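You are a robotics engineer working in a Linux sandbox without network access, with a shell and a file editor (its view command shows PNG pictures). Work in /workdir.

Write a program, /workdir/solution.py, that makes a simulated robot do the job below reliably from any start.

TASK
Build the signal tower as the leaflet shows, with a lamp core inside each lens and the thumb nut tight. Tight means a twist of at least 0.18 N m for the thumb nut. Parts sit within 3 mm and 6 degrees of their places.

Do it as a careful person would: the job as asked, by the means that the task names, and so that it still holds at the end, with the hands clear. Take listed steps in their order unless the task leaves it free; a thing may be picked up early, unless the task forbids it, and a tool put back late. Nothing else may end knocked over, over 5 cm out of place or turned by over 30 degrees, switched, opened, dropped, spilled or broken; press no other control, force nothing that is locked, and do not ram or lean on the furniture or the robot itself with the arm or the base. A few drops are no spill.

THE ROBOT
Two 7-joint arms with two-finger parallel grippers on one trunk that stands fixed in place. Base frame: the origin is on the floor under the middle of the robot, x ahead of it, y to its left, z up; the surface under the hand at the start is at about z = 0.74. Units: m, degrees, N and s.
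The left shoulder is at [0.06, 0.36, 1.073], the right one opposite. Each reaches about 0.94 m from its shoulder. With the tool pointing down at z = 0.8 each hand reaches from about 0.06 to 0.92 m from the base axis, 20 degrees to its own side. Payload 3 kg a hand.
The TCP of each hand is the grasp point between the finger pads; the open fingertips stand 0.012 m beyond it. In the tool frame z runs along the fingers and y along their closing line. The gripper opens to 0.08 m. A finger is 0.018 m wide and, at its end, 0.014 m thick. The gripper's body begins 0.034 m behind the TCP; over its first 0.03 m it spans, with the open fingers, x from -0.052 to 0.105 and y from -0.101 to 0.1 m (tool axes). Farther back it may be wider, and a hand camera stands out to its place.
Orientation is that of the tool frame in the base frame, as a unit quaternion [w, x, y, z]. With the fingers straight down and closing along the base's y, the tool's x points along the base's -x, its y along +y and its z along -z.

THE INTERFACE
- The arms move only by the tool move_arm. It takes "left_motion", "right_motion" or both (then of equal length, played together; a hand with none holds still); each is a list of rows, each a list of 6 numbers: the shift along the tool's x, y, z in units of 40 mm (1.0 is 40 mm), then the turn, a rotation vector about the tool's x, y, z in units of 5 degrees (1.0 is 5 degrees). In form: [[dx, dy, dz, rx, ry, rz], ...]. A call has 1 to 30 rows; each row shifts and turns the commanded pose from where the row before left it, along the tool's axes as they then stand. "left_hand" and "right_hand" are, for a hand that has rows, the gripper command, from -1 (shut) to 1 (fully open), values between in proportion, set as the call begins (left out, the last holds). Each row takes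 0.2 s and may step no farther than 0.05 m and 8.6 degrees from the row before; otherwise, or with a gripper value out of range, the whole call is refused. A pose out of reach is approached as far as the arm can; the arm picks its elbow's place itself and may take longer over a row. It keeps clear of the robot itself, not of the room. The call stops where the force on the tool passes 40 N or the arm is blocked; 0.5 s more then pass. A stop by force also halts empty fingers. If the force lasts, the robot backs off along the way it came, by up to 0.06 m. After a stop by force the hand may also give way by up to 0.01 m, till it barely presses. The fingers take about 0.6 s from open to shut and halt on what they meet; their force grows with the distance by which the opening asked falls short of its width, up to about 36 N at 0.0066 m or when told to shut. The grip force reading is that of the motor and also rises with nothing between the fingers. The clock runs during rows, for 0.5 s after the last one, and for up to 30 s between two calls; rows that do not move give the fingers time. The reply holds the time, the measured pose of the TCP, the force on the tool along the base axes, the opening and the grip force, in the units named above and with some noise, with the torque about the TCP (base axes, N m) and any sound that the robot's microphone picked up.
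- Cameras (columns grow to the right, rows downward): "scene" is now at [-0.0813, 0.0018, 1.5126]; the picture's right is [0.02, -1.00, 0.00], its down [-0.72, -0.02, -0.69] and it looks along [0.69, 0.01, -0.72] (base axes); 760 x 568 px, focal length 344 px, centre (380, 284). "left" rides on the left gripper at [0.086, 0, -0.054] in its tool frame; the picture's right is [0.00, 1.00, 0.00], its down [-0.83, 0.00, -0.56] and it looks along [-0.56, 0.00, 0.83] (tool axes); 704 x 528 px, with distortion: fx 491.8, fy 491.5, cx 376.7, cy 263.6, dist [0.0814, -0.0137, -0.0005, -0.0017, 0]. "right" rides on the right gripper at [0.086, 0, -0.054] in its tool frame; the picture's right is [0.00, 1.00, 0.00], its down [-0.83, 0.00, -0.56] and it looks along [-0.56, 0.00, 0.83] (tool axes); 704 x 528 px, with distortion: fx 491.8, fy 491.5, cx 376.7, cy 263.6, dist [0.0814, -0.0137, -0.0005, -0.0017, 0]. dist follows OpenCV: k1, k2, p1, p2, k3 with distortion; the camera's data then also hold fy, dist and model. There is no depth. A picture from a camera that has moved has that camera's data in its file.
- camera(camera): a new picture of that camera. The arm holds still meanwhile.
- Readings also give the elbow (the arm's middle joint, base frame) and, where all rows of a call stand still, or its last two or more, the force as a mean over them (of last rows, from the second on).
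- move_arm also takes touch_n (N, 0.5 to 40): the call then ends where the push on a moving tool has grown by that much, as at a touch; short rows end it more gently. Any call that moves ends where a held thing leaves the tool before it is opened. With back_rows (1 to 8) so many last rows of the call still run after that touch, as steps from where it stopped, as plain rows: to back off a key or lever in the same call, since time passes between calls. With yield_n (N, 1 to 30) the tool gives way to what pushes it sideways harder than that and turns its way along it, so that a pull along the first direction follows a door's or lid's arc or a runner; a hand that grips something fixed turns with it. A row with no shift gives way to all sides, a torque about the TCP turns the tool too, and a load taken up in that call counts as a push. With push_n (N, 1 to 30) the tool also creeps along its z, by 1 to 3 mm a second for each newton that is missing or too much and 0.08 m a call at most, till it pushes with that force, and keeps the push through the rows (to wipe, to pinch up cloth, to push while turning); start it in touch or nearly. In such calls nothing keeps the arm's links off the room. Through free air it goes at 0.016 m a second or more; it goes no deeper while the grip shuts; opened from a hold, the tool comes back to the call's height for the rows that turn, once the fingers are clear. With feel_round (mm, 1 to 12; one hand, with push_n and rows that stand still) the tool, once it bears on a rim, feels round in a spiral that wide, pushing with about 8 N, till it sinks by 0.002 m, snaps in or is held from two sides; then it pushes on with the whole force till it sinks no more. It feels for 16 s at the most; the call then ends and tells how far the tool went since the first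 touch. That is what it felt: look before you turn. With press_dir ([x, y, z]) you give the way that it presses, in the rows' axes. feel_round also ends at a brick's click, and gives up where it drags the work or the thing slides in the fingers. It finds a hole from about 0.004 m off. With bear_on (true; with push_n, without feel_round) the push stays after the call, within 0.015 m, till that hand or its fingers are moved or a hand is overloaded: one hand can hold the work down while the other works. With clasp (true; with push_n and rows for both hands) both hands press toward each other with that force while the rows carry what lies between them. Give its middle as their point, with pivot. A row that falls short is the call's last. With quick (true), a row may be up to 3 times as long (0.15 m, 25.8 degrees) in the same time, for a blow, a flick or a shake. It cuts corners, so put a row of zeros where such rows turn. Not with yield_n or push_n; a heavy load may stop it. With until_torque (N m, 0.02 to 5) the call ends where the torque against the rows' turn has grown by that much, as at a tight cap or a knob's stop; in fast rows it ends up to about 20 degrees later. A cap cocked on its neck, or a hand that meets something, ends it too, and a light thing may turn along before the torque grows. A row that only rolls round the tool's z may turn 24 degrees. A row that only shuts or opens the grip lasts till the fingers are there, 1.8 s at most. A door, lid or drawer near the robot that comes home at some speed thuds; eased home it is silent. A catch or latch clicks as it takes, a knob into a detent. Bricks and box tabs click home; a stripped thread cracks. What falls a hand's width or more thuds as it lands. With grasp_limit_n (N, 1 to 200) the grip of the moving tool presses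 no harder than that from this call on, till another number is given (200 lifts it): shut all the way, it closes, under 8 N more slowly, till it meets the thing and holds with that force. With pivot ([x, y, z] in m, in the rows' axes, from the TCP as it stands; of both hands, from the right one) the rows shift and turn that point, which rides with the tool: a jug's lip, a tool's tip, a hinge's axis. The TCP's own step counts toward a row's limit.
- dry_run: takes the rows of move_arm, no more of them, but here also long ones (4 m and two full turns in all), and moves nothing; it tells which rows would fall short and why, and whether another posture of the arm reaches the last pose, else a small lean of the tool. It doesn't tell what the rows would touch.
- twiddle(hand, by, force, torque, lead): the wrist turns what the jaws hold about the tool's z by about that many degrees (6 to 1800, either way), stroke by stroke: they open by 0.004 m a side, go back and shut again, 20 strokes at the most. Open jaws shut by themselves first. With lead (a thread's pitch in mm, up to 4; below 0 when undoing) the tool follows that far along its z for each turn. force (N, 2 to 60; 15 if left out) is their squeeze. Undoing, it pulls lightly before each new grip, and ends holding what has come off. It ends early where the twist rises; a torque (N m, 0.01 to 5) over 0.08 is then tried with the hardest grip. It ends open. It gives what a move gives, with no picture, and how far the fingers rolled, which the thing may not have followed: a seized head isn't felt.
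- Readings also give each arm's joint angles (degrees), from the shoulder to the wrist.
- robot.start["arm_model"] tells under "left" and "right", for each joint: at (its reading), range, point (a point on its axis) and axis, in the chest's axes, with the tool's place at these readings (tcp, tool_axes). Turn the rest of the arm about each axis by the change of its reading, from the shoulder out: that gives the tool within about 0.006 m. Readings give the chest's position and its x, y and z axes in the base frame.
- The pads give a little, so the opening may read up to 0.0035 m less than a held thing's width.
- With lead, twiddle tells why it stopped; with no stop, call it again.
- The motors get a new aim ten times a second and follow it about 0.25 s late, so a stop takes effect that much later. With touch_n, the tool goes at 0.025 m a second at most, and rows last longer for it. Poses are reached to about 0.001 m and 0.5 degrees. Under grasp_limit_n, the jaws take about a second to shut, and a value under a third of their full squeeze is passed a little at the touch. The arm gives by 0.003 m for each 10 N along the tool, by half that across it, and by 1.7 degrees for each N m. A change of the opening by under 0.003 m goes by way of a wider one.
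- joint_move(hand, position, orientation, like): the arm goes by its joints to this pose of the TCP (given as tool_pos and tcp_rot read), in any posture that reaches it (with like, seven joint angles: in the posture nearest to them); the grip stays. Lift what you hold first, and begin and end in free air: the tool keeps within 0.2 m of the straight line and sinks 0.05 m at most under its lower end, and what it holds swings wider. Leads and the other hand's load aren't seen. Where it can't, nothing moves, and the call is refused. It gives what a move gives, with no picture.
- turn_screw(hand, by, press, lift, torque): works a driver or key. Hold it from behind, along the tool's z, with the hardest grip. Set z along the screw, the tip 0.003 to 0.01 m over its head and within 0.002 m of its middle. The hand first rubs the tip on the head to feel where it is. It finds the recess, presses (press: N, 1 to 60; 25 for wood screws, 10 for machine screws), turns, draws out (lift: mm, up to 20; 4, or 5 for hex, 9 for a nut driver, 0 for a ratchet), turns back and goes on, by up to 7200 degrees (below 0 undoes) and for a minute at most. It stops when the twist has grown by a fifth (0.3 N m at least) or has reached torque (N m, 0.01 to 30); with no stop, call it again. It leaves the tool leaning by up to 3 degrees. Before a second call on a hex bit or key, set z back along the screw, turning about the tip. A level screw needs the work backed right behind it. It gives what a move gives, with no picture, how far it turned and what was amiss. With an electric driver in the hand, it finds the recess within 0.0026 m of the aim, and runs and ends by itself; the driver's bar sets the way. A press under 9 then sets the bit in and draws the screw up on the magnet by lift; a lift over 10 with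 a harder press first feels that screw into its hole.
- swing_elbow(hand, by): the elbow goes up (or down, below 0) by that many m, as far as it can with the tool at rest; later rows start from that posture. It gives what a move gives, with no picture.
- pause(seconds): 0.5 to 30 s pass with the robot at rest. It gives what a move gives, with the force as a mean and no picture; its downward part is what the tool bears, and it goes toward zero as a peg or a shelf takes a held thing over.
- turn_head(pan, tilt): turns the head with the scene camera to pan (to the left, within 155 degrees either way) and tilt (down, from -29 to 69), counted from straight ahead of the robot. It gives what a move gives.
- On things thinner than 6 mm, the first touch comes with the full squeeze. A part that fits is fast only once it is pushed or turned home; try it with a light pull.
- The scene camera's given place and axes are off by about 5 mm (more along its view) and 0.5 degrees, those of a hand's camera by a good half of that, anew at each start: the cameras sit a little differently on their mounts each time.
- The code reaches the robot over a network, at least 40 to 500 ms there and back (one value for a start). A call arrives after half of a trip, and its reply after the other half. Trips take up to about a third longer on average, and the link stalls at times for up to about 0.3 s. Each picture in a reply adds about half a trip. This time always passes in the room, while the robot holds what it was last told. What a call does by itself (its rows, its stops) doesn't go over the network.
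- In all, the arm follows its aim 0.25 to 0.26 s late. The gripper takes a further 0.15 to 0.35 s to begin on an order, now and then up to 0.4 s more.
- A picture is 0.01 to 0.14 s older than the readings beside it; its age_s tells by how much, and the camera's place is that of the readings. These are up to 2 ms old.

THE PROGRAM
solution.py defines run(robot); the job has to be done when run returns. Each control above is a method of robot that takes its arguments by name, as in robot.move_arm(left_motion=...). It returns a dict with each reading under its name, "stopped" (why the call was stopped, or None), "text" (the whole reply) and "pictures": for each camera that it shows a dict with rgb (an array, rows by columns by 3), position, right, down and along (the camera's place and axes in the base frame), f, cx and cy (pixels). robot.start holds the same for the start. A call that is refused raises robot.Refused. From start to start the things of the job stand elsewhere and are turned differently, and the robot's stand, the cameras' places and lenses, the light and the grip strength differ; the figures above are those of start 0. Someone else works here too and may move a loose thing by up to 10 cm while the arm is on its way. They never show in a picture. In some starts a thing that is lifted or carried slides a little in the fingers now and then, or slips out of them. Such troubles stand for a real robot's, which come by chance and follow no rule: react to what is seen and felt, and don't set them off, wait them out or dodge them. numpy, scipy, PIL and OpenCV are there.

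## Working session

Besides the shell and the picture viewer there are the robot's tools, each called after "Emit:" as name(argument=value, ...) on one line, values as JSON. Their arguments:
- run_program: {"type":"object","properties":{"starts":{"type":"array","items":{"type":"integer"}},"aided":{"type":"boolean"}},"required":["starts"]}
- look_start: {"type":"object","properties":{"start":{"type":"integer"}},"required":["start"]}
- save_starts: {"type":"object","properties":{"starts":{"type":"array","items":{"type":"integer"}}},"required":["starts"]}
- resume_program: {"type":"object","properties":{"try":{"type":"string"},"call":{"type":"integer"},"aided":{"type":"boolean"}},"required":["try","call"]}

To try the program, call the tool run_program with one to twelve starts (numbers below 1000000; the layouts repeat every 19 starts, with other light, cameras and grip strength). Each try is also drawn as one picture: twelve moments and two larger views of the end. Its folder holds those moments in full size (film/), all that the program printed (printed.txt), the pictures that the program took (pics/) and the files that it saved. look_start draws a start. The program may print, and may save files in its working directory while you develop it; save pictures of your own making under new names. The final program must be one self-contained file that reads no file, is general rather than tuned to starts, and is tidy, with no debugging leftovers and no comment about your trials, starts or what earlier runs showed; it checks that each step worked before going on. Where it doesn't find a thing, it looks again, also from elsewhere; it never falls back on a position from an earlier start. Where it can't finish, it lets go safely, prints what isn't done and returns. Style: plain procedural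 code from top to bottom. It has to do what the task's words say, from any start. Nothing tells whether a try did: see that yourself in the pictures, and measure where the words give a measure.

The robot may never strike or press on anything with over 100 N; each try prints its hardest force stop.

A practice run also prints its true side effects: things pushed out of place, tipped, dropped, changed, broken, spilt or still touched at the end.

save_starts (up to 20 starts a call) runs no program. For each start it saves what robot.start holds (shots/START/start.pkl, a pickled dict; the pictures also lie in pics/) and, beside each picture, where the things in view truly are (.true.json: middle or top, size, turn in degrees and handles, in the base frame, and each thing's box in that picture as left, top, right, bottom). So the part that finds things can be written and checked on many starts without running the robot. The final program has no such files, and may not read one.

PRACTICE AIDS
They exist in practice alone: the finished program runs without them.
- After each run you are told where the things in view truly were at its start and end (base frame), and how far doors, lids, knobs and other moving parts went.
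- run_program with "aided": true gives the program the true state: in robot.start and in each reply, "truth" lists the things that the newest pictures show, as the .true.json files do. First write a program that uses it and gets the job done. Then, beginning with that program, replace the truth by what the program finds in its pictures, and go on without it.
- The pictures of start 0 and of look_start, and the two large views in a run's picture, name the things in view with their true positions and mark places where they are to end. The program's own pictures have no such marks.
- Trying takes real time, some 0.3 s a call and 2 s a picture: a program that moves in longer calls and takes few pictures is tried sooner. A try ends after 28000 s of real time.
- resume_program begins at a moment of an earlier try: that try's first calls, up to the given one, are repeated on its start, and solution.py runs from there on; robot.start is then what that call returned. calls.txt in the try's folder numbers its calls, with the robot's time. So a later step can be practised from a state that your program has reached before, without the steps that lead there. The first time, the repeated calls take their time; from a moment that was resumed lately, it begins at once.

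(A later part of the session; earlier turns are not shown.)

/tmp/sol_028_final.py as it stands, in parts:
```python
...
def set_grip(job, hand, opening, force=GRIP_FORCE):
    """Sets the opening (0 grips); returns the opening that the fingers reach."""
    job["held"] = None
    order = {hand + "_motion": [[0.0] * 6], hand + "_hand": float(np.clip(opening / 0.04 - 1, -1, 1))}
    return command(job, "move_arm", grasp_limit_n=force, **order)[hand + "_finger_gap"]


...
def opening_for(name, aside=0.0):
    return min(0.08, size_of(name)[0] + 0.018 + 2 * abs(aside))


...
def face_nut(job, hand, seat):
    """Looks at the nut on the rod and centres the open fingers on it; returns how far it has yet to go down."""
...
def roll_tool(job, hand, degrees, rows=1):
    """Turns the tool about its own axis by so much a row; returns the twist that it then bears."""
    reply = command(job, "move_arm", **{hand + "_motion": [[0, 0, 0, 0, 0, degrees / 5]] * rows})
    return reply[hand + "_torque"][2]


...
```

```bash
cd /workdir && ls runs/032_start3002 runs/038_start3007 && cat dev/verdict.sh && cat dev/p_lib.py && for r in 032_start3002 035_start3002 037_start3002 039_start3002; do echo == $r; tail -n 25 runs/$r/printed.txt | cut -c1-260; done
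```

```text
runs/032_start3002:
calls.txt
film
film.png
pics
printed.txt
solution.py

runs/038_start3007:
calls.txt
film
film.png
pics
printed.txt
solution.py
#!/bin/bash
cd /workdir; grep -H "^Step\|^Not done\|^Getting\|UNEXPECTED\|^Still" runs/$1_*/printed.txt | sed 's#runs/##; s#/printed.txt##' | cut -c1-170
import numpy as np
class P: pass
def setup(robot):
    s = robot.start
    P.robot = robot
    P.hand = min(("left", "right"), key=lambda h: s[h + "_tool_pos"][2])
    P.last, P.total = None, 0.0
    print(P.hand, s[P.hand + "_tool_pos"], [l for l in s["text"].split("\n") if "allow" in l])
def state():
    r = P.robot.camera(camera=P.hand)
    P.truth = r.get("truth", [])
    t = [t for t in P.truth if t["name"] == "thumb nut"][0]
    if P.last is not None:
        P.total -= (t["yaw"] - P.last + 180) % 360 - 180
    else:
        print(t)
    P.last = t["yaw"]
    c = [t["yaw"] for t in P.truth if t["name"] == "top cover"]
    P.cover = c[0] if c else 0
    return P.total, round(t["centre"][2] * 1000, 2)
def roll(d, n=1, **o):
    return P.robot.move_arm(**{P.hand + "_motion": [[0, 0, 0, 0, 0, d / 5]] * n}, **o)
def grip(v, f=200):
    return P.robot.move_arm(grasp_limit_n=f, **{P.hand + "_motion": [[0.0] * 6], P.hand + "_hand": v})
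def shift(x, y, z):
    return P.robot.move_arm(**{P.hand + "_motion": [[x / 40, y / 40, z / 40, 0, 0, 0], [0.0] * 6]})
def stroke(step, n, back_first=False):
    if back_first: roll(-step * n / 4, 4)
    g = grip(-1)
    out = []
    for k in range(n):
        r = roll(step)
        a, z = state()
        out.append("%d/%g:%.2f" % (a, z - 920, r[P.hand + "_torque"][2]))
    grip(0.08)
    if not back_first: roll(-step * n / 4, 4)
    print("g%.0f c%d" % (g[P.hand + "_grasp_force"], P.cover), " ".join(out))
    return z
== 032_start3002
right [0.6462, 0.0757, 0.9323]
left at 80.0 grip 20.4
undone [30.0, 63.0]
degrees short of where it was left : twist 60:0.03 56:-0.01 54:-0.01 51:0.02 48:0.00 44:0.02 41:0.00 38:0.02 35:0.03 32:0.02 29:0.00 26:0.02 23:0.05 20:0.07 17:0.09 15:0.13 12:0.21 9:0.20 7:0.26 4:0.19 1:0.20 0:0.26 0:0.17 0:0.06 0:0.09 0:0.10 0:0.07 0:0.04 0:
== 035_start3002
right [0.6462, 0.0757, 0.9323] ["right joints allow a turn about the tool's z of: [150.0, -210.0]"]
{'name': 'thumb nut', 'centre': [0.648, 0.075, 0.924], 'size': [0.026, 0.026, 0.016], 'yaw': 80.0, 'tilt': 0, 'foot_top_z': [0.916, 0.932]}
Traceback (most recent call last):
  File "solution.py", line 41, in run
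    a, z0 = state()
            ~~~~~^^
  File "solution.py", line 20, in state
    return P.total, round(t.get("middle", t.get("pos"))[2] * 1000, 2)
                          ~~~~~~~~~~~~~~~~~~~~~~~~~~~~~^^^
TypeError: 'NoneType' object is not subscriptable
== 037_start3002
right [0.6462, 0.0757, 0.9323] ["right joints allow a turn about the tool's z of: [150.0, -210.0]"]
{'name': 'thumb nut', 'centre': [0.648, 0.075, 0.924], 'size': [0.026, 0.026, 0.016], 'yaw': 80.0, 'tilt': 0, 'foot_top_z': [0.916, 0.932]}
g20 c-153 -5/4:-0.16 -20/4:-0.12 -35/5:-0.02 -51/5:-0.04
g20 c-153 -48/5:0.02 -44/5:-0.01 -42/5:-0.01 -39/5:-0.06 -36/5:-0.01 -33/5:0.00 -30/5:0.01 -27/5:-0.02 -24/5:0.04 -22/4:0.10 -19/4:0.11 -17/4:0.10 -14/4:0.14 -11/4:0.16 -9/4:0.20 -6/4:0.18 -4/4:0.24 -1/4:0.24 0/4:0.20 0/4:0.15
g20 c-153 0/4:0.11 0/4:0.15 0/4:0.05 0/4:0.05 0/4:0.05 0/4:0.00 0/4:0.11 0/4:0.29 0/4:0.20 0/4:0.13 0/4:0.19 0/4:0.12 0/4:0.06 0/4:0.06 0/4:0.07 0/4:0.02 0/4:0.11 0/4:0.21 0/4:0.16 0/4:0.15
== 039_start3002
turn a 0.0 z 924.0 F -7.2 T 0.05 tcp 0.9338 
turn a 0.0 z 924.0 F -6.7 T -0.02 tcp 0.9347 
turn a 0.0 z 924.0 F -7.2 T 0.02 tcp 0.9352 
turn a 0.0 z 924.0 F -7.5 T 0.22 tcp 0.936 
open a 0.0 z 924.0 F 0.5 T 0.0 tcp 0.9361 
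grip a 0.0 z 924.0 F -0.2 T 0.05 tcp 0.9319 
undo a -1.0 z 924.0 F 1.4 T -0.2 tcp 0.932 
undo a -5.0 z 924.0 F -0.6 T -0.2 tcp 0.932 
undo a -10.0 z 924.0 F 0.2 T -0.17 tcp 0.932 
undo a -15.0 z 924.0 F 0.2 T -0.16 tcp 0.932 
undo a -20.0 z 924.0 F 1.0 T -0.1 tcp 0.932 
undo a -25.0 z 925.0 F -0.2 T -0.06 tcp 0.9321 
undo a -30.0 z 925.0 F 0.2 T -0.06 tcp 0.9321 
undo a -35.0 z 925.0 F -0.1 T -0.04 tcp 0.9321 
undo a -40.0 z 925.0 F 0.7 T 0.01 tcp 0.9321 
undo a -45.0 z 925.0 F 0.2 T 0.0 tcp 0.9321 
undo a -51.0 z 925.0 F 0.5 T -0.01 tcp 0.9321 
undo a -56.0 z 925.0 F 0.6 T -0.03 tcp 0.9321 
push a -56.0 z 925.0 F 1.3 T -0.03 tcp 0.9321 
push a -56.0 z 925.0 F 2.7 T -0.05 tcp 0.9321 
push a -56.0 z 925.0 F 6.3 T -0.02 tcp 0.9321 
turn a -53.0 z 925.0 F 6.9 T 0.01 tcp 0.932 
turn a -50.0 z 925.0 F 4.5 T 0.02 tcp 0.932 
turn a -47.0 z 925.0 F 5.3 T 0.03 tcp 0.9319 
open a -47.0 z 925.0 F -0.3 T 0.01 tcp 0.932 
```

```bash
cd /workdir && sed -n 1,140p src/10_head.py
```

```text
"""Builds the signal tower: threads the parts on the rod in the leaflet's order and tightens the nut.

All parts are round, so each is found and measured by fitting its drawn outline to the edges in
the hand cameras' pictures. Lengths are in metres and angles in degrees, unless marked otherwise.
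"""
from itertools import product

import cv2
import numpy as np
from scipy.ndimage import binary_erosion, distance_transform_edt, gaussian_filter1d, maximum_filter
from scipy.spatial import cKDTree
from scipy.spatial.transform import Rotation

MM = 0.001
UP = np.array([0.0, 0.0, 1.0])
HANDS = ("left", "right")

# The hand camera on its mount, in the tool frame (columns: right, down, along).
CAMERA_AT = np.array([0.0862, 0.0, -0.0542])
CAMERA_AXES = np.array([[0.0, -0.82693, -0.56231], [1.0, 0.0, 0.0], [0.0, -0.56231, 0.82693]])
TABLE_BLUE = np.array([103.0, 125.0, 146.0])

# Shapes in mm, as circles (radius, height over the underside): those that make the outline, those that show
# on top, those whose near half shows, and those that show from under. The face is a flat ring (inner, outer, height).
LENS = {"outline": [(24.9, 0), (24.9, 30)], "marks": [(22.2, 30)], "creases": [], "under": [(22.2, 0)],
        "face": (22, 25, 30)}
SHAPES = {
    "lamp core": {"colour": "white", "outline": [(11, 0), (11, 22.7)], "marks": [(3.55, 22.2)],
                  "creases": [(11, 22.5)], "under": [(3.55, 0.5)], "face": (5, 10, 23)},
    "green lens": {"colour": "green", **LENS},
    "orange lens": {"colour": "amber", **LENS},
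    "red lens": {"colour": "red", **LENS},
    "divider disc": {"colour": "black", "outline": [(25.5, 3.3), (25.5, 10.8), (19.8, 14)], "marks": [(4.6, 14)],
                     "creases": [(21.3, 11.3)], "under": [(4.6, 0)], "face": (6, 24, 12)},
    "buzzer": {"colour": "grey", "outline": [(19.8, 0), (25, 3), (25, 24.1), (24.5, 24.6)], "marks": [(3.6, 24.6)],
               "creases": [(25, 24.1)], "under": [(4.6, 0)], "face": (6, 24, 25)},
    "top cover": {"colour": "black", "outline": [(25, 0), (25, 9), (11, 14)], "marks": [(3.6, 14)],
                  "creases": [(25, 9)], "under": [(4.6, 0)], "face": (6, 24, 10)},
    "thumb nut": {"colour": "amber", "outline": [(9, 0), (12.6, 4.7), (12.6, 15.8)], "marks": [(4.1, 15.8)],
                  "creases": [(12.6, 15.7)], "under": [(8.9, 0), (4.1, 0)], "face": (5, 12, 16)},
    "base": {"colour": "black", "outline": [(44.85, 0), (44.85, 5), (43.9, 6), (25, 35.5)], "marks": [],
             "creases": [], "under": [], "face": (8, 43, 7)},
}
ONE_WAY_UP = ("buzzer", "top cover", "thumb nut")
DISCS = ("divider disc", "top cover")
ROD = [(2.9, 40), (2.9, 188.8), (2.2, 189.8)]
THREAD = [(2.9, 172), (2.9, 188.8), (2.2, 189.8)]

ROD_TOP = 0.190
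LEAFLET = (0.145, 0.42, 0.287)  # depth of its foot, width, height
LEAFLET_SLOPE = 2.75
TABLE_Z = 0.74
CELL = 0.004  # of the table's map

# The leaflet's steps: the part, and the height of its underside over the table when it is home.
STEPS = [("lamp core", 0.038), ("green lens", 0.035), ("divider disc", 0.0618),
         ("lamp core", 0.0758), ("orange lens", 0.0728), ("divider disc", 0.0997),
         ("lamp core", 0.1137), ("red lens", 0.1107), ("buzzer", 0.1376),
         ("top cover", 0.1624), ("thumb nut", 0.1763)]

# With the tool leaning this far, the rod passes in front of the hand, so a lens is taken to its seat.
LENS_LEAN = 62
RIGHTING_LEAN = -28  # a fallen part is gripped at this lean and set down at a much higher one
GRIP_FORCE = 20.0
SURE = 0.72  # the score of a part that is clearly recognised
EASY = 220  # the cost of a plan that leaves room to spare
TIGHT = 0.18
NUT_TORQUE = 0.27


class Trouble(Exception):
    """A step could not be done."""
```

```bash
cd /workdir && for r in 029_start3007 030_start3007 031_start3007 036_start3007 038_start3007 040_start3007 041_start3010 042_start3007; do echo == $r; cat runs/$r/printed.txt | cut -c1-420 | head -70; done
```

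```text
== 029_start3007
time: 690.5
left_tool_pos: [0.6471, 0.0261, 0.9435]
left_tcp_rot: [-0.001, 0.575, 0.818, -0.001]
left_contact_force: [0.0, 0.5, -0.8]
left_mean force: [0.16, -0.35, -0.29]
left_torque: [0.01, 0.03, 0.0]
left_finger_gap: 0.0434
left_grasp_force: 0.1
left_joint angles: [7.1, 32.4, 26.5, 95.6, -16.6, 56.0, -30.7]
left_elbow: [0.2848, 0.2968, 1.3001]
right_tool_pos: [0.4516, -0.4487, 1.0798]
right_tcp_rot: [-0.003, 0.001, 1.0, -0.001]
right_contact_force: [-0.5, 0.1, 0.1]
right_mean force: [0.28, -0.05, -0.03]
right_torque: [0.0, 0.04, -0.05]
right_finger_gap: 0.0799
right_grasp_force: 0.0
right_joint angles: [-6.5, -26.0, -5.7, 143.6, -3.0, 62.6, -10.2]
right_elbow: [-0.0069, -0.3622, 1.3944]
left joints allow a turn about the tool's z of: [200.0, -160.0]
chest position: [0.0, 0.0, 1.0732]
chest axes: [[1.0, 0.0, 0.0], [0.0, 1.0, 0.0], [0.0, 0.0, 1.0]]
head pan, tilt: [2.1, 46.7]
== 030_start3007
time: 1058.3
left_tool_pos: [0.6475, 0.0238, 0.9393]
left_tcp_rot: [-0.011, 0.8, 0.6, 0.002]
left_contact_force: [-0.1, 0.5, -0.9]
left_torque: [0.02, -0.05, -0.03]
left_finger_gap: 0.0428
left_grasp_force: 0.1
left_joint angles: [11.7, 32.6, 21.6, 94.4, -14.4, 56.9, -67.8]
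left_elbow: [0.2841, 0.2826, 1.2956]
right_tool_pos: [0.4517, -0.4485, 1.0799]
right_tcp_rot: [-0.003, 0.001, 1.0, -0.001]
right_contact_force: [0.3, 0.8, 0.3]
right_torque: [-0.02, 0.0, 0.0]
right_finger_gap: 0.0799
right_grasp_force: 0.1
right_joint angles: [-6.5, -26.0, -5.7, 143.6, -3.0, 62.6, -10.2]
right_elbow: [-0.0053, -0.3612, 1.3927]
left joints allow a turn about the tool's z of: [160.0, -200.0]
chest position: [0.0, 0.0, 1.0732]
chest axes: [[1.0, 0.0, 0.0], [0.0, 1.0, 0.0], [0.0, 0.0, 1.0]]
head pan, tilt: [2.1, 46.7]
yaw [-16.0]
grip 22.5 [-16.0]
on [0.14, 0.0] [-1.0, 0.0, -0.2] [-16.0] 
on [0.12, 0.06] [-1.4, 0.2, -0.1] [-16.0] 
on [0.08, 0.03] [-4.4, 1.4, 0.9] [-16.0] 
on [0.09, -0.03] [0.1, 0.1, -0.3] [-16.0] 
on [-0.01, -0.07] [-2.3, -1.8, 0.2] [-16.0] 
on [0.02, -0.09] [-0.5, -2.1, 0.0] [-16.0] 
on [0.13, 0.03] [0.8, -0.4, 0.6] [-16.0] 
on [0.14, 0.11] [-4.8, 0.3, 1.7] [-16.0] 
on [0.2, 0.11] [-2.0, 0.1, 2.4] [-16.0] 
on [0.22, 0.12] [-3.3, 1.7, 4.1] [-17.0] 
on [0.16, 0.12] [-3.8, 1.1, 1.7] [-17.0] 
on [0.17, 0.14] [-4.4, 1.8, 2.2] [-18.0] 
on [0.1, 0.1] [-4.8, 1.6, 0.7] [-18.0] 
on [0.15, 0.07] [-3.6, 1.1, -0.4] [-18.0] 
on [0.15, 0.08] [-3.2, 1.3, 0.4] [-18.0] 
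on [0.13, 0.12] [-2.2, 3.5, -0.6] [-18.0] 
on [0.12, 0.05] [-3.2, 2.8, 0.8] [-18.0] 
on [0.09, 0.03] [-4.5, 3.5, 0.2] [-19.0] 
on [0.11, 0.02] [-3.8, 1.9, 1.0] [-19.0] 
on [0.04, 0.01] [-2.6, 4.2, 0.2] [-19.0] 
on [0.02, -0.02] [-5.0, 4.8, 0.6] [-18.0] 
on [0.05, -0.03] [-4.0, 3.6, -0.3] [-18.0] 
on [0.09, 0.08] [-4.0, 3.8, -0.8] [-18.0] 
on [0.09, 0.12] [-5.7, 3.7, 0.2] [-19.0] 
== 031_start3007
left [0.6475, 0.0238, 0.9393]
left at -16.0 grip 22.5
undone [0.0, 1.0, 1.0, 1.0, 2.0, 2.0, 2.0, 2.0, 2.0, 3.0, 3.0, 3.0, 4.0, 4.0, 4.0, 5.0, 5.0, 5.0, 6.0, 6.0, 6.0, 7.0, 7.0, 7.0]
degrees short of where it was left : twist 7:-0.01 7:0.09 7:0.16 7:0.20 6:0.15 6:0.18 6:0.15 5:0.13
== 036_start3007
left [0.6471, 0.0261, 0.9435] ["left joints allow a turn about the tool's z of: [200.0, -160.0]"]
{'name': 'thumb nut', 'centre': [0.648, 0.025, 0.93], 'size': [0.026, 0.026, 0.016], 'yaw': 110.0, 'tilt': 0, 'foot_top_z': [0.922, 0.938]}
Traceback (most recent call last):
  File "solution.py", line 41, in run
    a, z = state()
           ~~~~~^^
  File "solution.py", line 20, in state
    return P.total, round(t.get("middle", t.get("pos"))[2] * 1000, 2)
                          ~~~~~~~~~~~~~~~~~~~~~~~~~~~~~^^^
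TypeError: 'NoneType' object is not subscriptable
== 038_start3007
left [0.6471, 0.0261, 0.9435] ["left joints allow a turn about the tool's z of: [200.0, -160.0]"]
{'name': 'thumb nut', 'centre': [0.648, 0.025, 0.93], 'size': [0.026, 0.026, 0.016], 'yaw': 110.0, 'tilt': 0, 'foot_top_z': [0.922, 0.938]}
twiddle 1260.0 None 927.0 [0.6479, 0.025, 0.9415] []
twiddle 180.0 None 927.0 [0.6478, 0.0255, 0.9414] []
twiddle 180.0 None 926.0 [0.648, 0.0252, 0.9414] []
twiddle 170 None 926.0 [0.6478, 0.0257, 0.9411] []
twiddle 170 None 926.0 [0.6483, 0.0249, 0.94] []
twiddle 170 None 925.0 [0.6475, 0.0257, 0.9395] []
g22 c134 4/5:-0.05 10/5:0.01 15/5:-0.02 20/5:0.00 24/5:-0.02 29/5:-0.02 35/5:-0.02 39/5:0.05 44/5:0.01 49/5:0.00 53/5:-0.02 53/5:-0.04
g22 c134 57/5:-0.01 62/5:0.01 67/5:0.01 72/5:0.03 77/5:-0.02 82/5:-0.05 87/5:-0.04 92/5:0.02 97/5:0.00 102/5:0.01 107/5:-0.05 112/5:0.03
g22 c134 117/5:-0.04 122/5:0.01 127/5:-0.01 132/5:0.00 137/5:-0.04 142/5:-0.02 147/5:-0.01 152/5:-0.02 157/5:0.01 162/5:-0.03 167/5:0.01 172/5:-0.01
g22 c133 177/5:-0.02 182/5:-0.01 187/5:-0.04 192/5:-0.03 197/5:0.02 202/5:0.02 207/4:0.03 212/4:0.09 217/4:0.11 222/4:0.14 227/4:0.09 231/4:0.11
g22 c127 234/4:0.09 237/4:0.08 240/4:0.10 243/4:0.07 245/4:0.14 248/4:0.11 251/4:0.03 254/4:0.13 257/4:0.08 260/4:0.09 263/4:0.15 266/4:0.11 269/4:0.11 272/4:0.11 275/4:0.13 278/4:0.10 281/4:0.11 284/4:0.06 286/4:0.14 289/4:0.13
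g22 c121 292/4:0.15 295/4:0.12 298/4:0.14 301/4:0.17 304/4:0.14 307/4:0.20 310/4:0.13 313/4:0.14 316/4:0.10 316/4:0.12 317/4:0.08 317/4:0.14 317/4:0.11 318/4:0.08 318/4:0.09 318/4:0.08 318/4:-0.05 318/4:0.16 318/4:0.12 319/4:0.13
g22 c118 319/4:0.17 320/4:0.19 320/4:0.13 321/4:0.13 321/4:0.05 321/4:0.04 321/4:0.07 321/4:0.02 321/4:0.07 321/4:0.10 322/4:0.21 322/4:0.25 323/4:0.17 323/4:0.11 324/4:0.13 324/4:0.09 324/4:0.11 324/4:0.02 324/4:-0.01 324/4:0.08
== 040_start3007
left [0.6475, 0.0238, 0.9393] ["left joints allow a turn about the tool's z of: [160.0, -200.0]"]
{'name': 'thumb nut', 'centre': [0.648, 0.025, 0.924], 'size': [0.026, 0.026, 0.016], 'yaw': -16.0, 'tilt': 0, 'foot_top_z': [0.916, 0.932]}
f2/c114 f2/c113 m4/c112 f4/c112 f5/c112 m7/c111 f8/c110 f8/c110 m10/c109 f10/c109 f11/c108 m13/c107 f13/c107 f14/c106 m15/c106 f16/c105 f17/c105 m18/c104 f19/c104 f19/c103 m20/c103 f21/c102 f22/c102 m23/c101 f23/c101 f24/c101 m25/c100 f25/c100 f26/c99 m27/c99 f27/c98 f27/c98 m28/c98 f29/c97 f29/c97 m30/c97
[0.6492, 0.0234, 0.9394] [1.3, 0.3, -0.3]
g22 c96 30/4:0.17 30/4:0.09 30/4:0.08 30/4:0.04 30/4:-0.05 30/4:0.09 30/4:0.19 30/4:0.17 31/4:0.18 31/4:0.13 31/4:0.16 31/4:0.13 31/4:0.08 31/4:0.08 31/4:-0.05 31/4:0.09 31/4:0.14 31/4:0.17 31/4:0.18 31/4:0.19
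== 041_start3010
left [0.6445, 0.169, 0.9789] ["left joints allow a turn about the tool's z of: [330.0, 0.0]"]
{'name': 'thumb nut', 'centre': [0.678, -0.025, 0.748], 'size': [0.026, 0.026, 0.016], 'yaw': -34.0, 'tilt': 0, 'foot_top_z': [0.74, 0.756]}
[('lamp c', 0.79), ('green ', 0.79), ('divide', 0.809), ('lamp c', 0.828), ('orange', 0.755), ('divide', 0.747), ('lamp c', 0.851), ('red le', 0.755), ('buzzer', 0.752), ('top co', 0.747), ('thumb ', 0.748), ('leafle', 0.883), ('grey t', 0.75)]
== 042_start3007
left [0.6475, 0.0238, 0.9393] ["left joints allow a turn about the tool's z of: [160.0, -200.0]"]
{'name': 'thumb nut', 'centre': [0.648, 0.025, 0.924], 'size': [0.026, 0.026, 0.016], 'yaw': -16.0, 'tilt': 0, 'foot_top_z': [0.916, 0.932]}
deeper2 a 2.0 mean 0.13 4 7 6 -4 13 26 20 14 19 15 8 9 9 F [-3.  0. -0.] gap,grip [25.2 22.2] [0.6486, 0.0255, 0.9373] [0.0, 0.0]
deeper4 a 3.0 mean 0.13 14 11 3 2 4 12 22 21 19 16 14 8 10 F [-4.  2.  1.] gap,grip [25.3 21.9] [0.6478, 0.0248, 0.9355] [-0.04, -0.04]
higher4 a 3.0 mean 0.01 1 -3 -7 -6 -6 1 12 9 6 3 -1 -4 -5 F [-3.  2.  0.] gap,grip [24.7 22.1] [0.6479, 0.0249, 0.9431] [0.05, 0.05]
higher8 a 3.0 mean 0.00 1 -2 1 0 1 3 1 -1 0 -1 -1 -2 3 F [-0. -0. -0.] gap,grip [ 0.  17.2] [0.6484, 0.0242, 0.9479] [0.03, -0.01]
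x5 a 5.0 mean 0.13 14 9 2 4 -1 13 12 19 14 18 19 15 13 F [-0. -1.  1.] gap,grip [24.9 22. ] [0.6518, 0.0278, 0.9392] [-0.09, -0.15]
x8 a 6.0 mean 0.17 10 5 7 4 1 11 15 20 20 24 26 24 28 F [ 6. -2.  0.] gap,grip [24.6 22.1] [0.6565, 0.0311, 0.9392] [0.04, -0.12]
pushy a 7.0 mean 0.13 12 16 13 12 9 5 11 18 23 15 20 8 7 F [-16.   5.   2.] gap,grip [25.1 22. ] [0.6493, 0.0256, 0.9384] [-0.05, 0.01]
tiltx a 9.0 mean 0.11 17 2 12 9 5 -2 6 12 16 18 15 16 10 F [-1.  1.  1.] gap,grip [25.1 22. ] [0.6482, 0.0242, 0.9401] [-0.04, -0.05]
tilty a 10.0 mean 0.11 13 19 16 8 7 -1 2 20 20 14 13 16 13 F [-4.  1.  1.] gap,grip [24.9 22.1] [0.6492, 0.0248, 0.9393] [-0.06, -0.09]
other 17.0
```

```bash
cd /workdir && cat dev/nutlog.sh dev/build.sh; cat dev/x_nut2.py; cat src/90_run.py; grep -n "def command" -A32 src/30_arm.py; grep -n "def set_grip" -A22 src/30_arm.py; grep -n "def look" -A22 src/30_arm.py | head -60
```

```text
#!/bin/bash
sed -n '/===== step 10/,$p' runs/$1/printed.txt | sed -n '/THREADED/,$p' | grep -E "twid|until_torque|NUT|Step|SEAT" | python3 -c "
import sys,re
last=[]
for l in sys.stdin:
    if 'until_torque' in l:
        m=re.search(r'hd=(\S+).*T=(\S+)',l); last.append(m.group(2)+('S' if 'STOP' in l else '')); hd=m.group(1); continue
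    if last: print('      twist:',' '.join(last),'hd',hd); last=[]
    if 'twid' in l:
        print('  ',l.split()[0],'twid',re.search(r'p=\[(.*?)\]',l).group(1).split(',')[2],re.search(r\"'by': (\S+)\",l).group(1)[:18], l[l.find('STOP'):][:150] if 'STOP' in l else l[l.find('[\'fing'):].strip())
    else: print(l.strip()[:100])
"
#!/bin/bash
# build.sh dev|final
cd /workdir
if [ "$1" = final ]; then cat src/[0-9]*.py | grep -v '#D$' > solution.py; else cat src/[0-9]*.py dev/trace.py $2 > solution.py; fi
python -m pyflakes solution.py 2>/dev/null; python -c "import ast;ast.parse(open('/workdir/solution.py').read())"; wc -l solution.py


def yaw_now(job, hand, label):
    r = job["robot"].camera(camera=hand)
    y = [(t["yaw"], t.get("middle", t.get("pos"))) for t in r.get("truth", []) if t["name"] == "thumb nut"]
    print("@@", label, [a for a, _ in y], "grip", job["now"][hand + "_grasp_force"], "T", job["now"][hand + "_torque"][2], "t", job["now"]["time"], y and y[0][1])

_wring = wring_nut
def wring_nut(job, hand):
    yaw_now(job, hand, "wring")
    return _wring(job, hand)

_tighten = tighten_nut
def tighten_nut(job, hand, seat):
    _tighten(job, hand, seat)
    yaw_now(job, hand, "done")
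    for mode in ("long", "quick", "mid", "slow") * 3:
        face_nut(job, hand, seat)
        set_grip(job, hand, 0, 200)
        yaw_now(job, hand, "gripped")
        if mode == "long":
            roll_tool(job, hand, 22, 6)
        elif mode == "mid":
            roll_tool(job, hand, 4, 30)
        elif mode == "slow":
            roll_tool(job, hand, 1, 30)
        else:
            try:
                command(job, "move_arm", quick=True, **{hand + "_motion": [[0, 0, 0, 0, 0, 12]] * 2})
            except Exception as e:
                print("@@ refused", e)
                command(job, "move_arm", quick=True, **{hand + "_motion": [[0, 0, 0, 0, 0, 5.1]] * 5})
        yaw_now(job, hand, mode)
        set_grip(job, hand, 0.043)
    roll_tool(job, hand, 0.1, 1)
    set_grip(job, hand, 0, 200)
    for k in range(22):
        roll_tool(job, hand, -3); yaw_now(job, hand, "undo")
    set_grip(job, hand, 0.043)


# ---------------------------------------------------------------- the job

def let_go(job):
    """Stands a held part on the table, opens the hands and lifts them."""
    if job["held"]:
        name, hand, cloud = job["held"]["name"], job["held"]["hand"], obstacles(job)
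        lean = lean_of(job["held"]["pose"][1].T)
        for spot in free_spots(job, cloud):
            grip = best_grip(job, hand, name, spot, lean, cloud, EASY)
            if grip:
                put_down(job, grip["heading"], spot)
                break
        else:
            shift_by(job, hand, UP * (job["table"] - height_of(job, hand)), touch_n=3)
    for hand in job["out"]:
        gripping = job["now"][hand + "_grasp_force"] > 4
        set_grip(job, hand, max(0.02, job["now"][hand + "_finger_gap"]) + 0.018 * gripping)
        shift_by(job, hand, UP * max(0.0, safe_level(job) - height_of(job, hand)))


def place_part(job, name, seat, heading):
    """Puts the held part on the tower; returns whether it is then seen at its home."""
    hand = job["held"]["hand"]
    job["begun"] = True
    if name.endswith("lens"):
        seat_lens(job, heading, seat)
    else:
        thread_part(job, heading, seat)
    if name == "thumb nut":
        tighten_nut(job, hand, seat)
    return glance(job, hand, name, seat)


def try_again(job, name, seat, attempt):
    """Finds out what has become of a part and goes on from there; returns whether it is then at its home."""
    let_go(job)
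    on_tower, home = inspect(job, name, seat) if job["begun"] else (False, False)
    if on_tower and name == "thumb nut":
        hand, heading = hand_for_tower(job, name, seat, 0)
        travel(job, hand, job["foot"][hand] + (ROD_TOP + 0.02) * UP, tool_axes(heading, 0), opening_for(name))
        tighten_nut(job, hand, seat)
        return glance(job, hand, name, seat)
    if on_tower and (home or not name.endswith("lens")):
        return home
    if on_tower:
        return place_part(job, name, seat, retake_lens(job, name, seat))
    look_around(job, attempt)
    return place_part(job, name, seat, fetch(job, name))


def add_part(job, name, seat):
    """Does one step of the leaflet, with further attempts where it fails."""
    job["begun"] = False
    for attempt in range(8):
        try:
            if try_again(job, name, seat, attempt - 1) if attempt else place_part(job, name, seat, fetch(job, name)):
                return
        except Exception as trouble:
            blame(trouble)  #D
            print("Step %d, %s: %s" % (job["step"] + 1, name, trouble))
    raise Trouble("the %s could not be put in place" % name)


def get_ready(job):
    """Finds the base, measures the cameras against it and surveys the table."""
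    for attempt in range(3):
        try:
            views = overview(job, attempt)
            find_base(job, [view for _, view in views])
            for hand in HANDS:
                calibrate(job, hand, [view for owner, view in views if owner == hand])
            survey(job, [remount(view, job["mount"][hand]) for hand, view in views])
            return
        except Exception as trouble:
            blame(trouble)  #D
            print("Getting ready:", trouble)
    raise Trouble("the base could not be measured")


def build(job):
    for name, seat in STEPS[job["step"]:]:
        checkpoint(job, job["step"])  #D
        add_part(job, name, seat)
        job["step"] += 1
        job["stack"] = stack_height(job["step"])
        if job["step"] < len(STEPS):
            attempt_to(job, restore_leaflet)


def attempt_to(job, action):
    """Does something, and reports it if that fails."""
    try:
        action(job)
    except Exception as trouble:
        blame(trouble)  #D
        print("Not done:", trouble)


def new_job(robot):
    return {"robot": robot, "now": robot.start, "arm_model": robot.start["arm_model"],
            "chest": np.array(robot.start["chest position"]), "mount": {hand: np.zeros(6) for hand in HANDS},
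            "foot": {}, "table": TABLE_Z, "tower": None, "step": 0, "stack": stack_height(0), "loose": [],
            "surroundings": np.zeros((0, 3)), "leaflet": [], "leaflet home": [], "failed": [], "out": set(),
            "held": None}


def finish(job):
    for action in build, let_go, restore_leaflet, clear_hands:
        attempt_to(job, action)


def run(robot):
    job = new_job(robot)
    attempt_to(job, get_ready)
    if job["loose"]:
        finish(job)
    left = [name for name, _ in STEPS[job["step"]:]]
    print("Still to be fitted: " + ", ".join(left) if left else "The signal tower is built and its nut is tight.")
    print(" " * 2100)  #D
195:def command(job, control, **arguments):
196-    """Calls the robot, keeps its readings and notices when a held part is lost."""
197-    reply = job["now"] = getattr(job["robot"], control)(**arguments)
198-    trace(job, control, arguments)  #D
199-    held = job["held"]
200-    if held and ("left the tool" in (reply["stopped"] or "") or reply[held["hand"] + "_finger_gap"] < held["gap"] / 2):
201-        job["held"] = None
202-        raise Trouble("the %s slipped out of the fingers" % held["name"])
203-    return reply
204-
205-
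206-def look(job, hand):
207-    return make_view(job["robot"].camera(camera=hand)["pictures"][hand], job["mount"][hand])
208-
209-
210-def tool_pose(job, hand):
211-    w, x, y, z = job["now"][hand + "_tcp_rot"]
212-    return np.array(job["now"][hand + "_tool_pos"]), Rotation.from_quat([x, y, z, w]).as_matrix()
213-
214-
215-def reading_offset(job, hand, view):
216-    """What to add to a place measured in this view to get it in the terms of the tool's readings."""
217-    return tool_pose(job, hand)[0] - view["tool"][0]
218-
219-
220-def rows_between(start, end, step):
221-    rotation = Rotation.from_matrix(start[1].T @ end[1]).as_rotvec()
222-    count = int(max(np.linalg.norm(end[0] - start[0]) / step, np.degrees(np.linalg.norm(rotation)) / 8)) + 1
223-    rows = []
224-    for index in range(count):
225-        axes = start[1] @ Rotation.from_rotvec(rotation * index / count).as_matrix()
226-        shift = axes.T @ (end[0] - start[0]) / count
227-        rows.append(np.concatenate([shift / 0.04, np.degrees(rotation) / count / 5]).tolist())
262:def set_grip(job, hand, opening, force=GRIP_FORCE):
263-    """Sets the opening (0 grips); returns the opening that the fingers reach."""
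264-    job["held"] = None
265-    order = {hand + "_motion": [[0.0] * 6], hand + "_hand": float(np.clip(opening / 0.04 - 1, -1, 1))}
266-    return command(job, "move_arm", grasp_limit_n=force, **order)[hand + "_finger_gap"]
267-
268-
269-def safe_level(job):
270-    return job["table"] + ROD_TOP + 0.05
271-
272-
273-def crossing(job, hand, place, axes, level):
274-    """Poses at one height from over the tool to over a place, turning as the joints would."""
275-    at, now = tool_pose(job, hand)
276-    first = np.array(job["now"][hand + "_joint angles"])
277-    last = posture(job, hand, np.append(place[:2], level), axes)
278-    if last is None:
279-        last = posture(job, hand, place, axes)
280-    if last is None:
281-        raise Trouble("a pose is out of reach")
282-    shares = np.linspace(0, 1, int(np.abs(last - first).max() / 25) + 3)
283-    poses = [(at, now)] + [forward(job, hand, first + (last - first) * share)[:2] for share in shares[1:-1]]
284-    return [(np.append(point[:2], level), turned) for point, turned in poses + [(place, axes)]]
206:def look(job, hand):
207-    return make_view(job["robot"].camera(camera=hand)["pictures"][hand], job["mount"][hand])
208-
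209-
210-def tool_pose(job, hand):
211-    w, x, y, z = job["now"][hand + "_tcp_rot"]
212-    return np.array(job["now"][hand + "_tool_pos"]), Rotation.from_quat([x, y, z, w]).as_matrix()
213-
214-
215-def reading_offset(job, hand, view):
216-    """What to add to a place measured in this view to get it in the terms of the tool's readings."""
217-    return tool_pose(job, hand)[0] - view["tool"][0]
218-
219-
220-def rows_between(start, end, step):
221-    rotation = Rotation.from_matrix(start[1].T @ end[1]).as_rotvec()
222-    count = int(max(np.linalg.norm(end[0] - start[0]) / step, np.degrees(np.linalg.norm(rotation)) / 8)) + 1
223-    rows = []
224-    for index in range(count):
225-        axes = start[1] @ Rotation.from_rotvec(rotation * index / count).as_matrix()
226-        shift = axes.T @ (end[0] - start[0]) / count
227-        rows.append(np.concatenate([shift / 0.04, np.degrees(rotation) / count / 5]).tolist())
228-    return rows
```

```bash
cd /workdir && ls runs | sed 's/_start/ /' | awk '{a[$1]=a[$1]" "$2} END{for(k in a) print k":"a[k]}' | sort | tail -22; for d in runs/02[4-7]_*; do if grep -q wrung $d/printed.txt; then echo == $d; grep -A1 wrung $d/printed.txt | grep -v "^--\|nut {" | cut -c1-200 | head -8; fi; done | head -120; cat dev/p_E.py
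```

```text
021: 14 40 42 43 44 49
022: 42
023: 14 42 50 51 52 53 54 55 56 57 58 59
024: 1001 1002 1003 1004 1005 1006 1007 1008 1009 1010 1011 1012
025: 2001 2002 2003 2004 2005 2006 2007 2008 2009 2010 2011 2012
026: 2001 2008 2013 2014 2015 2016 2017 2018 2019 2020 2027 2039
027: 14 2018 42 55 57
028: 3001 3002 3003 3004 3005 3006 3007 3008 3009 3010 3011 3012
029: 3007
030: 3007
031: 3007
032: 3002
033: 3004
034: 3009
035: 3002
036: 3007
037: 3002
038: 3007
039: 3002
040: 3007
041: 3010
042: 3007
def torque(n=4):
    return np.mean([P.robot.pause(seconds=0.5)[P.hand + "_torque"][2] for _ in range(n)])
def lasting(sign=1):
    g = grip(-1)[P.hand + "_grasp_force"]
    low = False
    for k in range(24):
        t = sign * roll(sign * 2.5)[P.hand + "_torque"][2]
        low = low or t < 0.003 * g
        if (low and t > 0.0065 * g) or (k >= 12 and not low): break
    out = [t, sign * torque(2)]
    for w in (1, 3):
        P.robot.pause(seconds=w); out.append(sign * torque())
    grip(0.08)
    roll(-sign * 2.5 * (k + 1) / 3, 3)
    a, z = state()
    print("angle %d z %d cover %d grip %.0f steps %d low %s twist" % (a, z, P.cover, g, k, low), np.round(out, 2))
def run(robot):
    setup(robot)
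    state()
    print([(t["name"][:6], t["centre"][2]) for t in P.truth])
    if not any(t["name"] == "top cover" and abs(t["centre"][2] - 0.909) < 0.002 for t in P.truth): return
    lasting()
    for rounds in (2, 4, 8):
        roll(-22, 5)
        out = []
        for k in range(rounds):
            grip(-1)
            r = roll(8, 30)
            grip(0.08)
            roll(-24, 10)
            out.append(state()[0])
            heard = [l for l in r["text"].split("\n") if "sound" in l or "heard" in l]
            if r["stopped"] or heard: out.append(str((r["stopped"], heard)))
        roll(22, 5)
        print(out)
        lasting()
```

```bash
cd /workdir && cat dev/trace.py | head -70; grep -n "WRUNG" -B22 runs/027_start42/printed.txt | head -60 | cut -c1-220
```

```text
LAST = []


def trace(job, what, data):
    if job is None:
        job = LAST[0]
    LAST[:] = [job]
    now = job["now"]
    if what in ("move_arm", "twiddle", "pause", "joint_move", "swing_elbow"):
        hands = [h for h in HANDS if h + "_motion" in data or data.get("hand") == h] or list(job["out"])[:1] or ["left"]
        h = hands[0]; p, R = tool_pose(job, h)
        extra = {k: (round(v, 3) if isinstance(v, float) else v) for k, v in data.items() if not k.endswith("motion")}
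        heard = [l for l in now["text"].split("\n") if not l.startswith(("left joints", "right joints", "left_", "right_", "time", "chest", "head", "stopped"))]
        print("  %6.1f %s %s n=%d p=%s hd=%.0f ln=%.1f gap=%.1f F=%s T=%s q=%s %s %s %s" % (now["time"], what[:4], h[0], len(data.get(h + "_motion", [])), np.round(p * 1000, 1).tolist(),
              np.degrees(np.arctan2(R[0, 1], -R[1, 1])), np.degrees(np.arctan2(R[2, 0], -R[2, 2])), now[h + "_finger_gap"] * 1000, now[h + "_contact_force"], now[h + "_torque"][2],
              np.round(now[h + "_joint angles"]).astype(int).tolist(), extra or "", ("STOP " + now["stopped"][:110]) if now["stopped"] else "", heard or ""))
    else:
        print("%6.1f %s %s" % (now["time"], what.upper(), " ".join("%s=%s" % (k, np.round(v, 3).tolist() if isinstance(v, (np.ndarray, float)) else v) for k, v in data.items() if k != "part")))


def checkpoint(job, index):
    import pickle
    print("===== step", index, STEPS[index][0])
    pickle.dump({k: v for k, v in job.items() if k not in ("robot", "now")}, open("job%02d.pkl" % index, "wb"))


def blame(trouble):
    import traceback
    if not isinstance(trouble, Trouble):
        print("UNEXPECTED", traceback.format_exc())
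339-   672.9 twid l n=0 p=[697.9, 125.3, 932.6] hd=115 ln=-0.2 gap=40.1 F=[0.1, 0.2, 0.0] T=0.02 q=[9, 32, 13, 95, -8, 54, -40] {'hand': 'left', 'by': np.float64(233.719), 'force': 15, 'torque': 0.18, 'lead': 1} STOP the
340- 672.9 NUT score=0.684 off=[0.207, -0.283, 0.409]
341-   674.6 move l n=3 p=[697.9, 125.5, 931.7] hd=115 ln=-0.2 gap=40.1 F=[0.4, 0.0, 0.8] T=-0.01 q=[9, 32, 13, 95, -8, 54, -40]   
342- 674.6 SETTLED tries=0 left=[0.064, -0.526, 0.15]
343-@@ wring [99.0] grip 0.1 T -0.01 t 674.6 None
344-   676.1 move l n=1 p=[697.9, 125.5, 931.8] hd=115 ln=-0.2 gap=24.7 F=[-1.2, -0.2, 1.2] T=-0.05 q=[9, 32, 13, 95, -8, 54, -40] {'grasp_limit_n': 200, 'left_hand': -1.0}  
345-   677.0 move l n=1 p=[697.9, 125.5, 931.8] hd=112 ln=0.0 gap=24.7 F=[-0.1, -0.5, 0.2] T=0.18 q=[8, 32, 14, 95, -9, 54, -42]   
346-   677.8 move l n=1 p=[697.9, 125.5, 931.8] hd=109 ln=0.1 gap=24.7 F=[1.8, -1.4, -0.1] T=0.18 q=[8, 32, 14, 95, -9, 54, -45]   
347-   678.6 move l n=1 p=[697.9, 125.5, 931.8] hd=106 ln=0.1 gap=24.7 F=[-0.1, 1.0, -0.9] T=0.09 q=[8, 32, 15, 95, -10, 54, -48]   
348-   679.5 move l n=1 p=[697.9, 125.5, 931.8] hd=103 ln=0.2 gap=24.7 F=[0.7, 0.2, 0.2] T=0.19 q=[7, 32, 15, 95, -10, 54, -51]   
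349-   680.4 move l n=1 p=[697.9, 125.5, 931.8] hd=100 ln=0.1 gap=24.7 F=[-3.4, 0.5, 1.2] T=0.09 q=[7, 32, 16, 95, -10, 54, -53]   
350-   681.2 move l n=1 p=[697.9, 125.5, 931.8] hd=97 ln=0.2 gap=24.7 F=[-0.4, 0.9, 1.6] T=0.14 q=[6, 32, 16, 95, -11, 54, -56]   
351-   682.0 move l n=1 p=[697.9, 125.5, 931.8] hd=94 ln=0.2 gap=24.7 F=[1.2, -0.5, 0.0] T=0.22 q=[6, 32, 17, 95, -11, 54, -59]   
352-   682.9 move l n=1 p=[698.0, 125.5, 931.8] hd=91 ln=0.1 gap=24.7 F=[-2.1, 3.8, 1.4] T=0.21 q=[6, 32, 17, 95, -11, 54, -62]   
353-   683.7 move l n=1 p=[697.9, 125.5, 931.8] hd=88 ln=0.2 gap=24.7 F=[2.2, 0.1, -1.2] T=0.2 q=[5, 32, 18, 95, -12, 54, -65]   
354-   684.7 move l n=1 p=[698.0, 125.5, 931.7] hd=85 ln=0.2 gap=24.7 F=[-1.8, 2.4, 1.2] T=0.21 q=[5, 32, 18, 95, -12, 54, -67]   
355-   685.6 move l n=1 p=[698.0, 125.4, 931.7] hd=82 ln=0.2 gap=24.7 F=[0.3, 0.2, -0.6] T=0.22 q=[4, 33, 19, 95, -12, 54, -70]   
356-   686.4 move l n=1 p=[698.0, 125.4, 931.7] hd=79 ln=0.2 gap=24.7 F=[-0.7, 3.0, 0.4] T=0.18 q=[4, 33, 19, 95, -13, 54, -73]   
357-   687.3 move l n=1 p=[698.0, 124.7, 931.4] hd=76 ln=0.2 gap=25.2 F=[1.3, 0.7, -0.5] T=0.14 q=[4, 33, 20, 95, -13, 54, -76]   
358-   688.9 move l n=1 p=[697.9, 124.8, 931.5] hd=73 ln=0.2 gap=25.1 F=[0.7, 0.0, -0.4] T=0.08 q=[3, 33, 20, 95, -14, 54, -79]   
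359-   689.7 move l n=1 p=[697.9, 124.8, 931.6] hd=70 ln=0.2 gap=25.2 F=[-0.9, 0.7, -0.3] T=0.2 q=[3, 33, 21, 95, -14, 55, -81]   
360-   691.0 move l n=3 p=[698.7, 125.2, 932.8] hd=4 ln=0.1 gap=25.5 F=[0.8, 2.1, 1.4] T=0.08 q=[-6, 36, 32, 94, -22, 56, -143]   
361: 691.0 WRUNG twists=[0.18, 0.18, 0.09, 0.19, 0.09, 0.14, 0.22, 0.21, 0.2, 0.21, 0.22, 0.18, 0.14, 0.08, 0.2]
--
363- 693.0 NUT score=0.727 off=[-0.398, -0.025, 0.19]
364-   696.6 move l n=13 p=[696.8, 126.1, 931.6] hd=88 ln=-0.2 gap=43.6 F=[-0.2, 0.7, 0.6] T=-0.02 q=[5, 32, 18, 95, -12, 54, -65]   
365-   697.7 move l n=2 p=[697.8, 125.5, 931.3] hd=88 ln=-0.1 gap=43.6 F=[0.1, -0.4, 0.3] T=-0.05 q=[5, 32, 18, 95, -12, 54, -65]   
366- 697.7 SETTLED tries=1 left=[0.024, -0.164, 0.608]
367-@@ wring [61.0] grip 0.1 T -0.05 t 697.7 None
368-   699.6 move l n=1 p=[697.9, 125.5, 931.4] hd=88 ln=-0.1 gap=25.6 F=[1.8, -0.6, 0.4] T=0.04 q=[5, 32, 18, 95, -12, 54, -65] {'grasp_limit_n': 200, 'left_hand': -1.0}  
369-   700.5 move l n=1 p=[697.9, 125.4, 931.4] hd=85 ln=0.0 gap=25.4 F=[-1.2, 1.1, 0.8] T=0.08 q=[5, 33, 18, 95, -12, 54, -68]   
370-   701.3 move l n=1 p=[697.8, 125.0, 931.4] hd=82 ln=-0.1 gap=25.3 F=[-1.3, 1.2, 1.0] T=0.06 q=[4, 33, 19, 95, -12, 55, -71]   
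371-   702.2 move l n=1 p=[697.8, 124.7, 931.5] hd=79 ln=-0.0 gap=24.9 F=[-0.1, 0.6, -0.4] T=0.01 q=[4, 33, 19, 95, -13, 55, -73]   
372-   703.0 move l n=1 p=[697.7, 124.6, 931.5] hd=76 ln=-0.0 gap=25.0 F=[-0.3, -1.3, 0.0] T=0.18 q=[3, 33, 20, 95, -13, 55, -76]   
373-   703.9 move l n=1 p=[697.8, 124.9, 931.5] hd=73 ln=-0.0 gap=25.0 F=[-0.1, 0.4, 1.2] T=0.19 q=[3, 33, 20, 95, -13, 55, -79]   
374-   704.7 move l n=1 p=[697.8, 125.0, 931.5] hd=70 ln=0.1 gap=25.0 F=[-0.8, 0.9, 0.8] T=0.23 q=[3, 33, 21, 95, -14, 55, -81]   
375-   705.8 move l n=1 p=[697.7, 124.7, 931.5] hd=67 ln=-0.1 gap=24.9 F=[-1.3, 0.6, 2.3] T=0.2 q=[2, 33, 21, 95, -14, 55, -84]   
376-   706.6 move l n=1 p=[697.7, 124.9, 931.5] hd=64 ln=-0.0 gap=25.4 F=[0.7, -0.6, 0.0] T=0.14 q=[2, 33, 22, 95, -14, 55, -87]   
377-   707.5 move l n=1 p=[697.8, 125.1, 931.5] hd=61 ln=0.0 gap=25.5 F=[1.5, -0.3, 0.0] T=0.2 q=[1, 33, 22, 95, -15, 55, -90]   
378-   708.3 move l n=1 p=[697.6, 124.8, 931.5] hd=58 ln=-0.2 gap=25.4 F=[0.9, 0.7, 0.7] T=0.13 q=[1, 33, 23, 95, -15, 55, -93]   
379-   709.3 move l n=1 p=[697.4, 124.5, 931.5] hd=55 ln=-0.1 gap=25.9 F=[0.6, -0.1, -0.4] T=0.2 q=[0, 33, 23, 95, -16, 55, -96]   
380-   710.1 move l n=1 p=[697.5, 124.7, 931.5] hd=52 ln=0.0 gap=25.4 F=[-0.6, 0.5, 0.9] T=0.07 q=[0, 34, 24, 95, -16, 55, -98]   
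381-   711.0 move l n=1 p=[697.5, 124.8, 931.5] hd=49 ln=-0.2 gap=25.4 F=[0.3, 0.1, 0.3] T=0.0 q=[0, 34, 25, 95, -16, 55, -102]   
382-   711.8 move l n=1 p=[697.0, 124.5, 931.6] hd=46 ln=-0.3 gap=25.0 F=[-1.4, 0.5, 0.2] T=0.06 q=[-1, 34, 25, 95, -16, 55, -104]   
383-   712.7 move l n=1 p=[697.2, 124.8, 931.6] hd=43 ln=-0.3 gap=25.2 F=[1.0, 0.8, 1.5] T=-0.04 q=[-1, 34, 26, 95, -17, 55, -107]   
384-   713.9 move l n=3 p=[698.0, 125.0, 932.0] hd=-23 ln=-0.1 gap=24.8 F=[2.3, 0.4, 0.4] T=0.14 q=[-10, 37, 37, 94, -25, 57, -168]   
385: 713.9 WRUNG twists=[0.08, 0.06, 0.01, 0.18, 0.19, 0.23, 0.2, 0.14, 0.2, 0.13, 0.2, 0.07, 0.0, 0.06, -0.04]
386-   715.2 move l n=1 p=[698.0, 125.0, 932.0] hd=-23 ln=-0.1 gap=42.6 F=[-0.1, 0.0, 0.0] T=0.01 q=[-10, 37, 37, 94, -25, 57, -168] {'grasp_limit_n': 20.0, 'left_hand': 0.08}  
387- 715.2 NUT score=0.699 off=[-0.484, 0.139, 0.277]
388-   719.6 move l n=15 p=[697.5, 124.6, 931.7] hd=86 ln=0.1 gap=42.6 F=[0.0, 0.5, -0.1] T=0.0 q=[5, 32, 18, 95, -12, 54, -66]   
389- 719.6 SETTLED tries=0 left=[0.487, 0.389, 0.142]
390-@@ wring [51.0] grip 0.0 T 0.0 t 719.6 None
391-   721.1 move l n=1 p=[697.8, 124.8, 931.6] hd=86 ln=0.2 gap=25.2 F=[-0.9, 0.6, -0.2] T=0.03 q=[5, 32, 18, 95, -12, 54, -67] {'grasp_limit_n': 200, 'left_hand': -1.0}  
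392-   721.9 move l n=1 p=[697.8, 124.9, 931.6] hd=83 ln=0.1 gap=25.5 F=[0.6, -0.3, -0.6] T=0.09 q=[4, 33, 19, 95, -12, 54, -69]   
393-   722.8 move l n=1 p=[697.8, 125.1, 931.6] hd=80 ln=0.2 gap=25.5 F=[4.3, -1.4, 0.3] T=0.06 q=[4, 33, 19, 95, -13, 54, -72]   
394-   723.7 move l n=1 p=[697.8, 125.2, 931.5] hd=77 ln=0.0 gap=25.3 F=[4.0, 0.0, 0.9] T=0.13 q=[4, 33, 20, 95, -13, 54, -75]   
395-   724.6 move l n=1 p=[697.9, 125.6, 931.5] hd=74 ln=0.0 gap=25.5 F=[4.0, 0.3, 0.3] T=0.08 q=[3, 33, 20, 95, -13, 54, -78]   
396-   725.4 move l n=1 p=[697.8, 125.2, 931.5] hd=71 ln=-0.1 gap=25.1 F=[-0.5, 0.6, -0.2] T=0.07 q=[3, 33, 21, 95, -14, 54, -81]   
397-   726.2 move l n=1 p=[697.7, 124.7, 931.6] hd=68 ln=0.0 gap=24.7 F=[-0.4, 0.2, 0.7] T=0.05 q=[2, 33, 21, 95, -14, 54, -84]   
398-   727.1 move l n=1 p=[697.7, 124.8, 931.6] hd=65 ln=0.0 gap=24.9 F=[-2.1, 1.3, 0.7] T=0.24 q=[2, 33, 22, 95, -14, 55, -86]   
```

```bash
cd /workdir && cat > dev/x_nut3.py <<'EOF'


class Q:
    last, total = None, 0.0


def nut_now(job, hand, label, heights=False):
    r = job["robot"].camera(camera=hand)
    truth = r.get("truth", [])
    nut = [t for t in truth if t["name"] == "thumb nut"]
    if not nut:
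        print("@@", label, "no nut")
        return
    if Q.last is not None:
        Q.total -= (nut[0]["yaw"] - Q.last + 180) % 360 - 180
    Q.last = nut[0]["yaw"]
    on = sorted([t for t in truth if np.hypot(*(np.array(t["centre"][:2]) - nut[0]["centre"][:2])) < 0.01], key=lambda t: t["centre"][2])
    print("@@ %-8s t=%.0f a=%.0f z=%.0f grip=%.0f T=%.2f" % (label, r["time"], Q.total, nut[0]["centre"][2] * 1000, r[hand + "_grasp_force"], job["now"][hand + "_torque"][2]),
          "yaws", [int(t["yaw"]) for t in on if "lamp" not in t["name"]],
          ("z " + " ".join("%d/%d/%d" % tuple(round(v * 1000) % 100 for v in (t["foot_top_z"][0], t["centre"][2], t["foot_top_z"][1])) for t in on if "foot_top_z" in t)) if heights else "")


_wring = wring_nut
def wring_nut(job, hand):
    nut_now(job, hand, "wring", True)
    return _wring(job, hand)


_tighten = tighten_nut
def tighten_nut(job, hand, seat):
    nut_now(job, hand, "begin", True)
    Q.last = None
    _tighten(job, hand, seat)
    nut_now(job, hand, "done", True)
    for k in range(9):
        for step, calls in (5, 1), (1, 5), (5, 1):
            set_grip(job, hand, 0, 200)
            for _ in range(calls):
                roll_tool(job, hand, step, 28)
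            nut_now(job, hand, "s%d" % step, step == 1)
            set_grip(job, hand, opening_for("thumb nut"))
            roll_tool(job, hand, -20, 7)
        face_nut(job, hand, seat)
    set_grip(job, hand, 0, 200)
    print("@@ twists", [roll_tool(job, hand, 3) for _ in range(22)])
    nut_now(job, hand, "last", True)
    set_grip(job, hand, opening_for("thumb nut"))
EOF
dev/build.sh dev dev/x_nut3.py
```

```text
1843 solution.py
```

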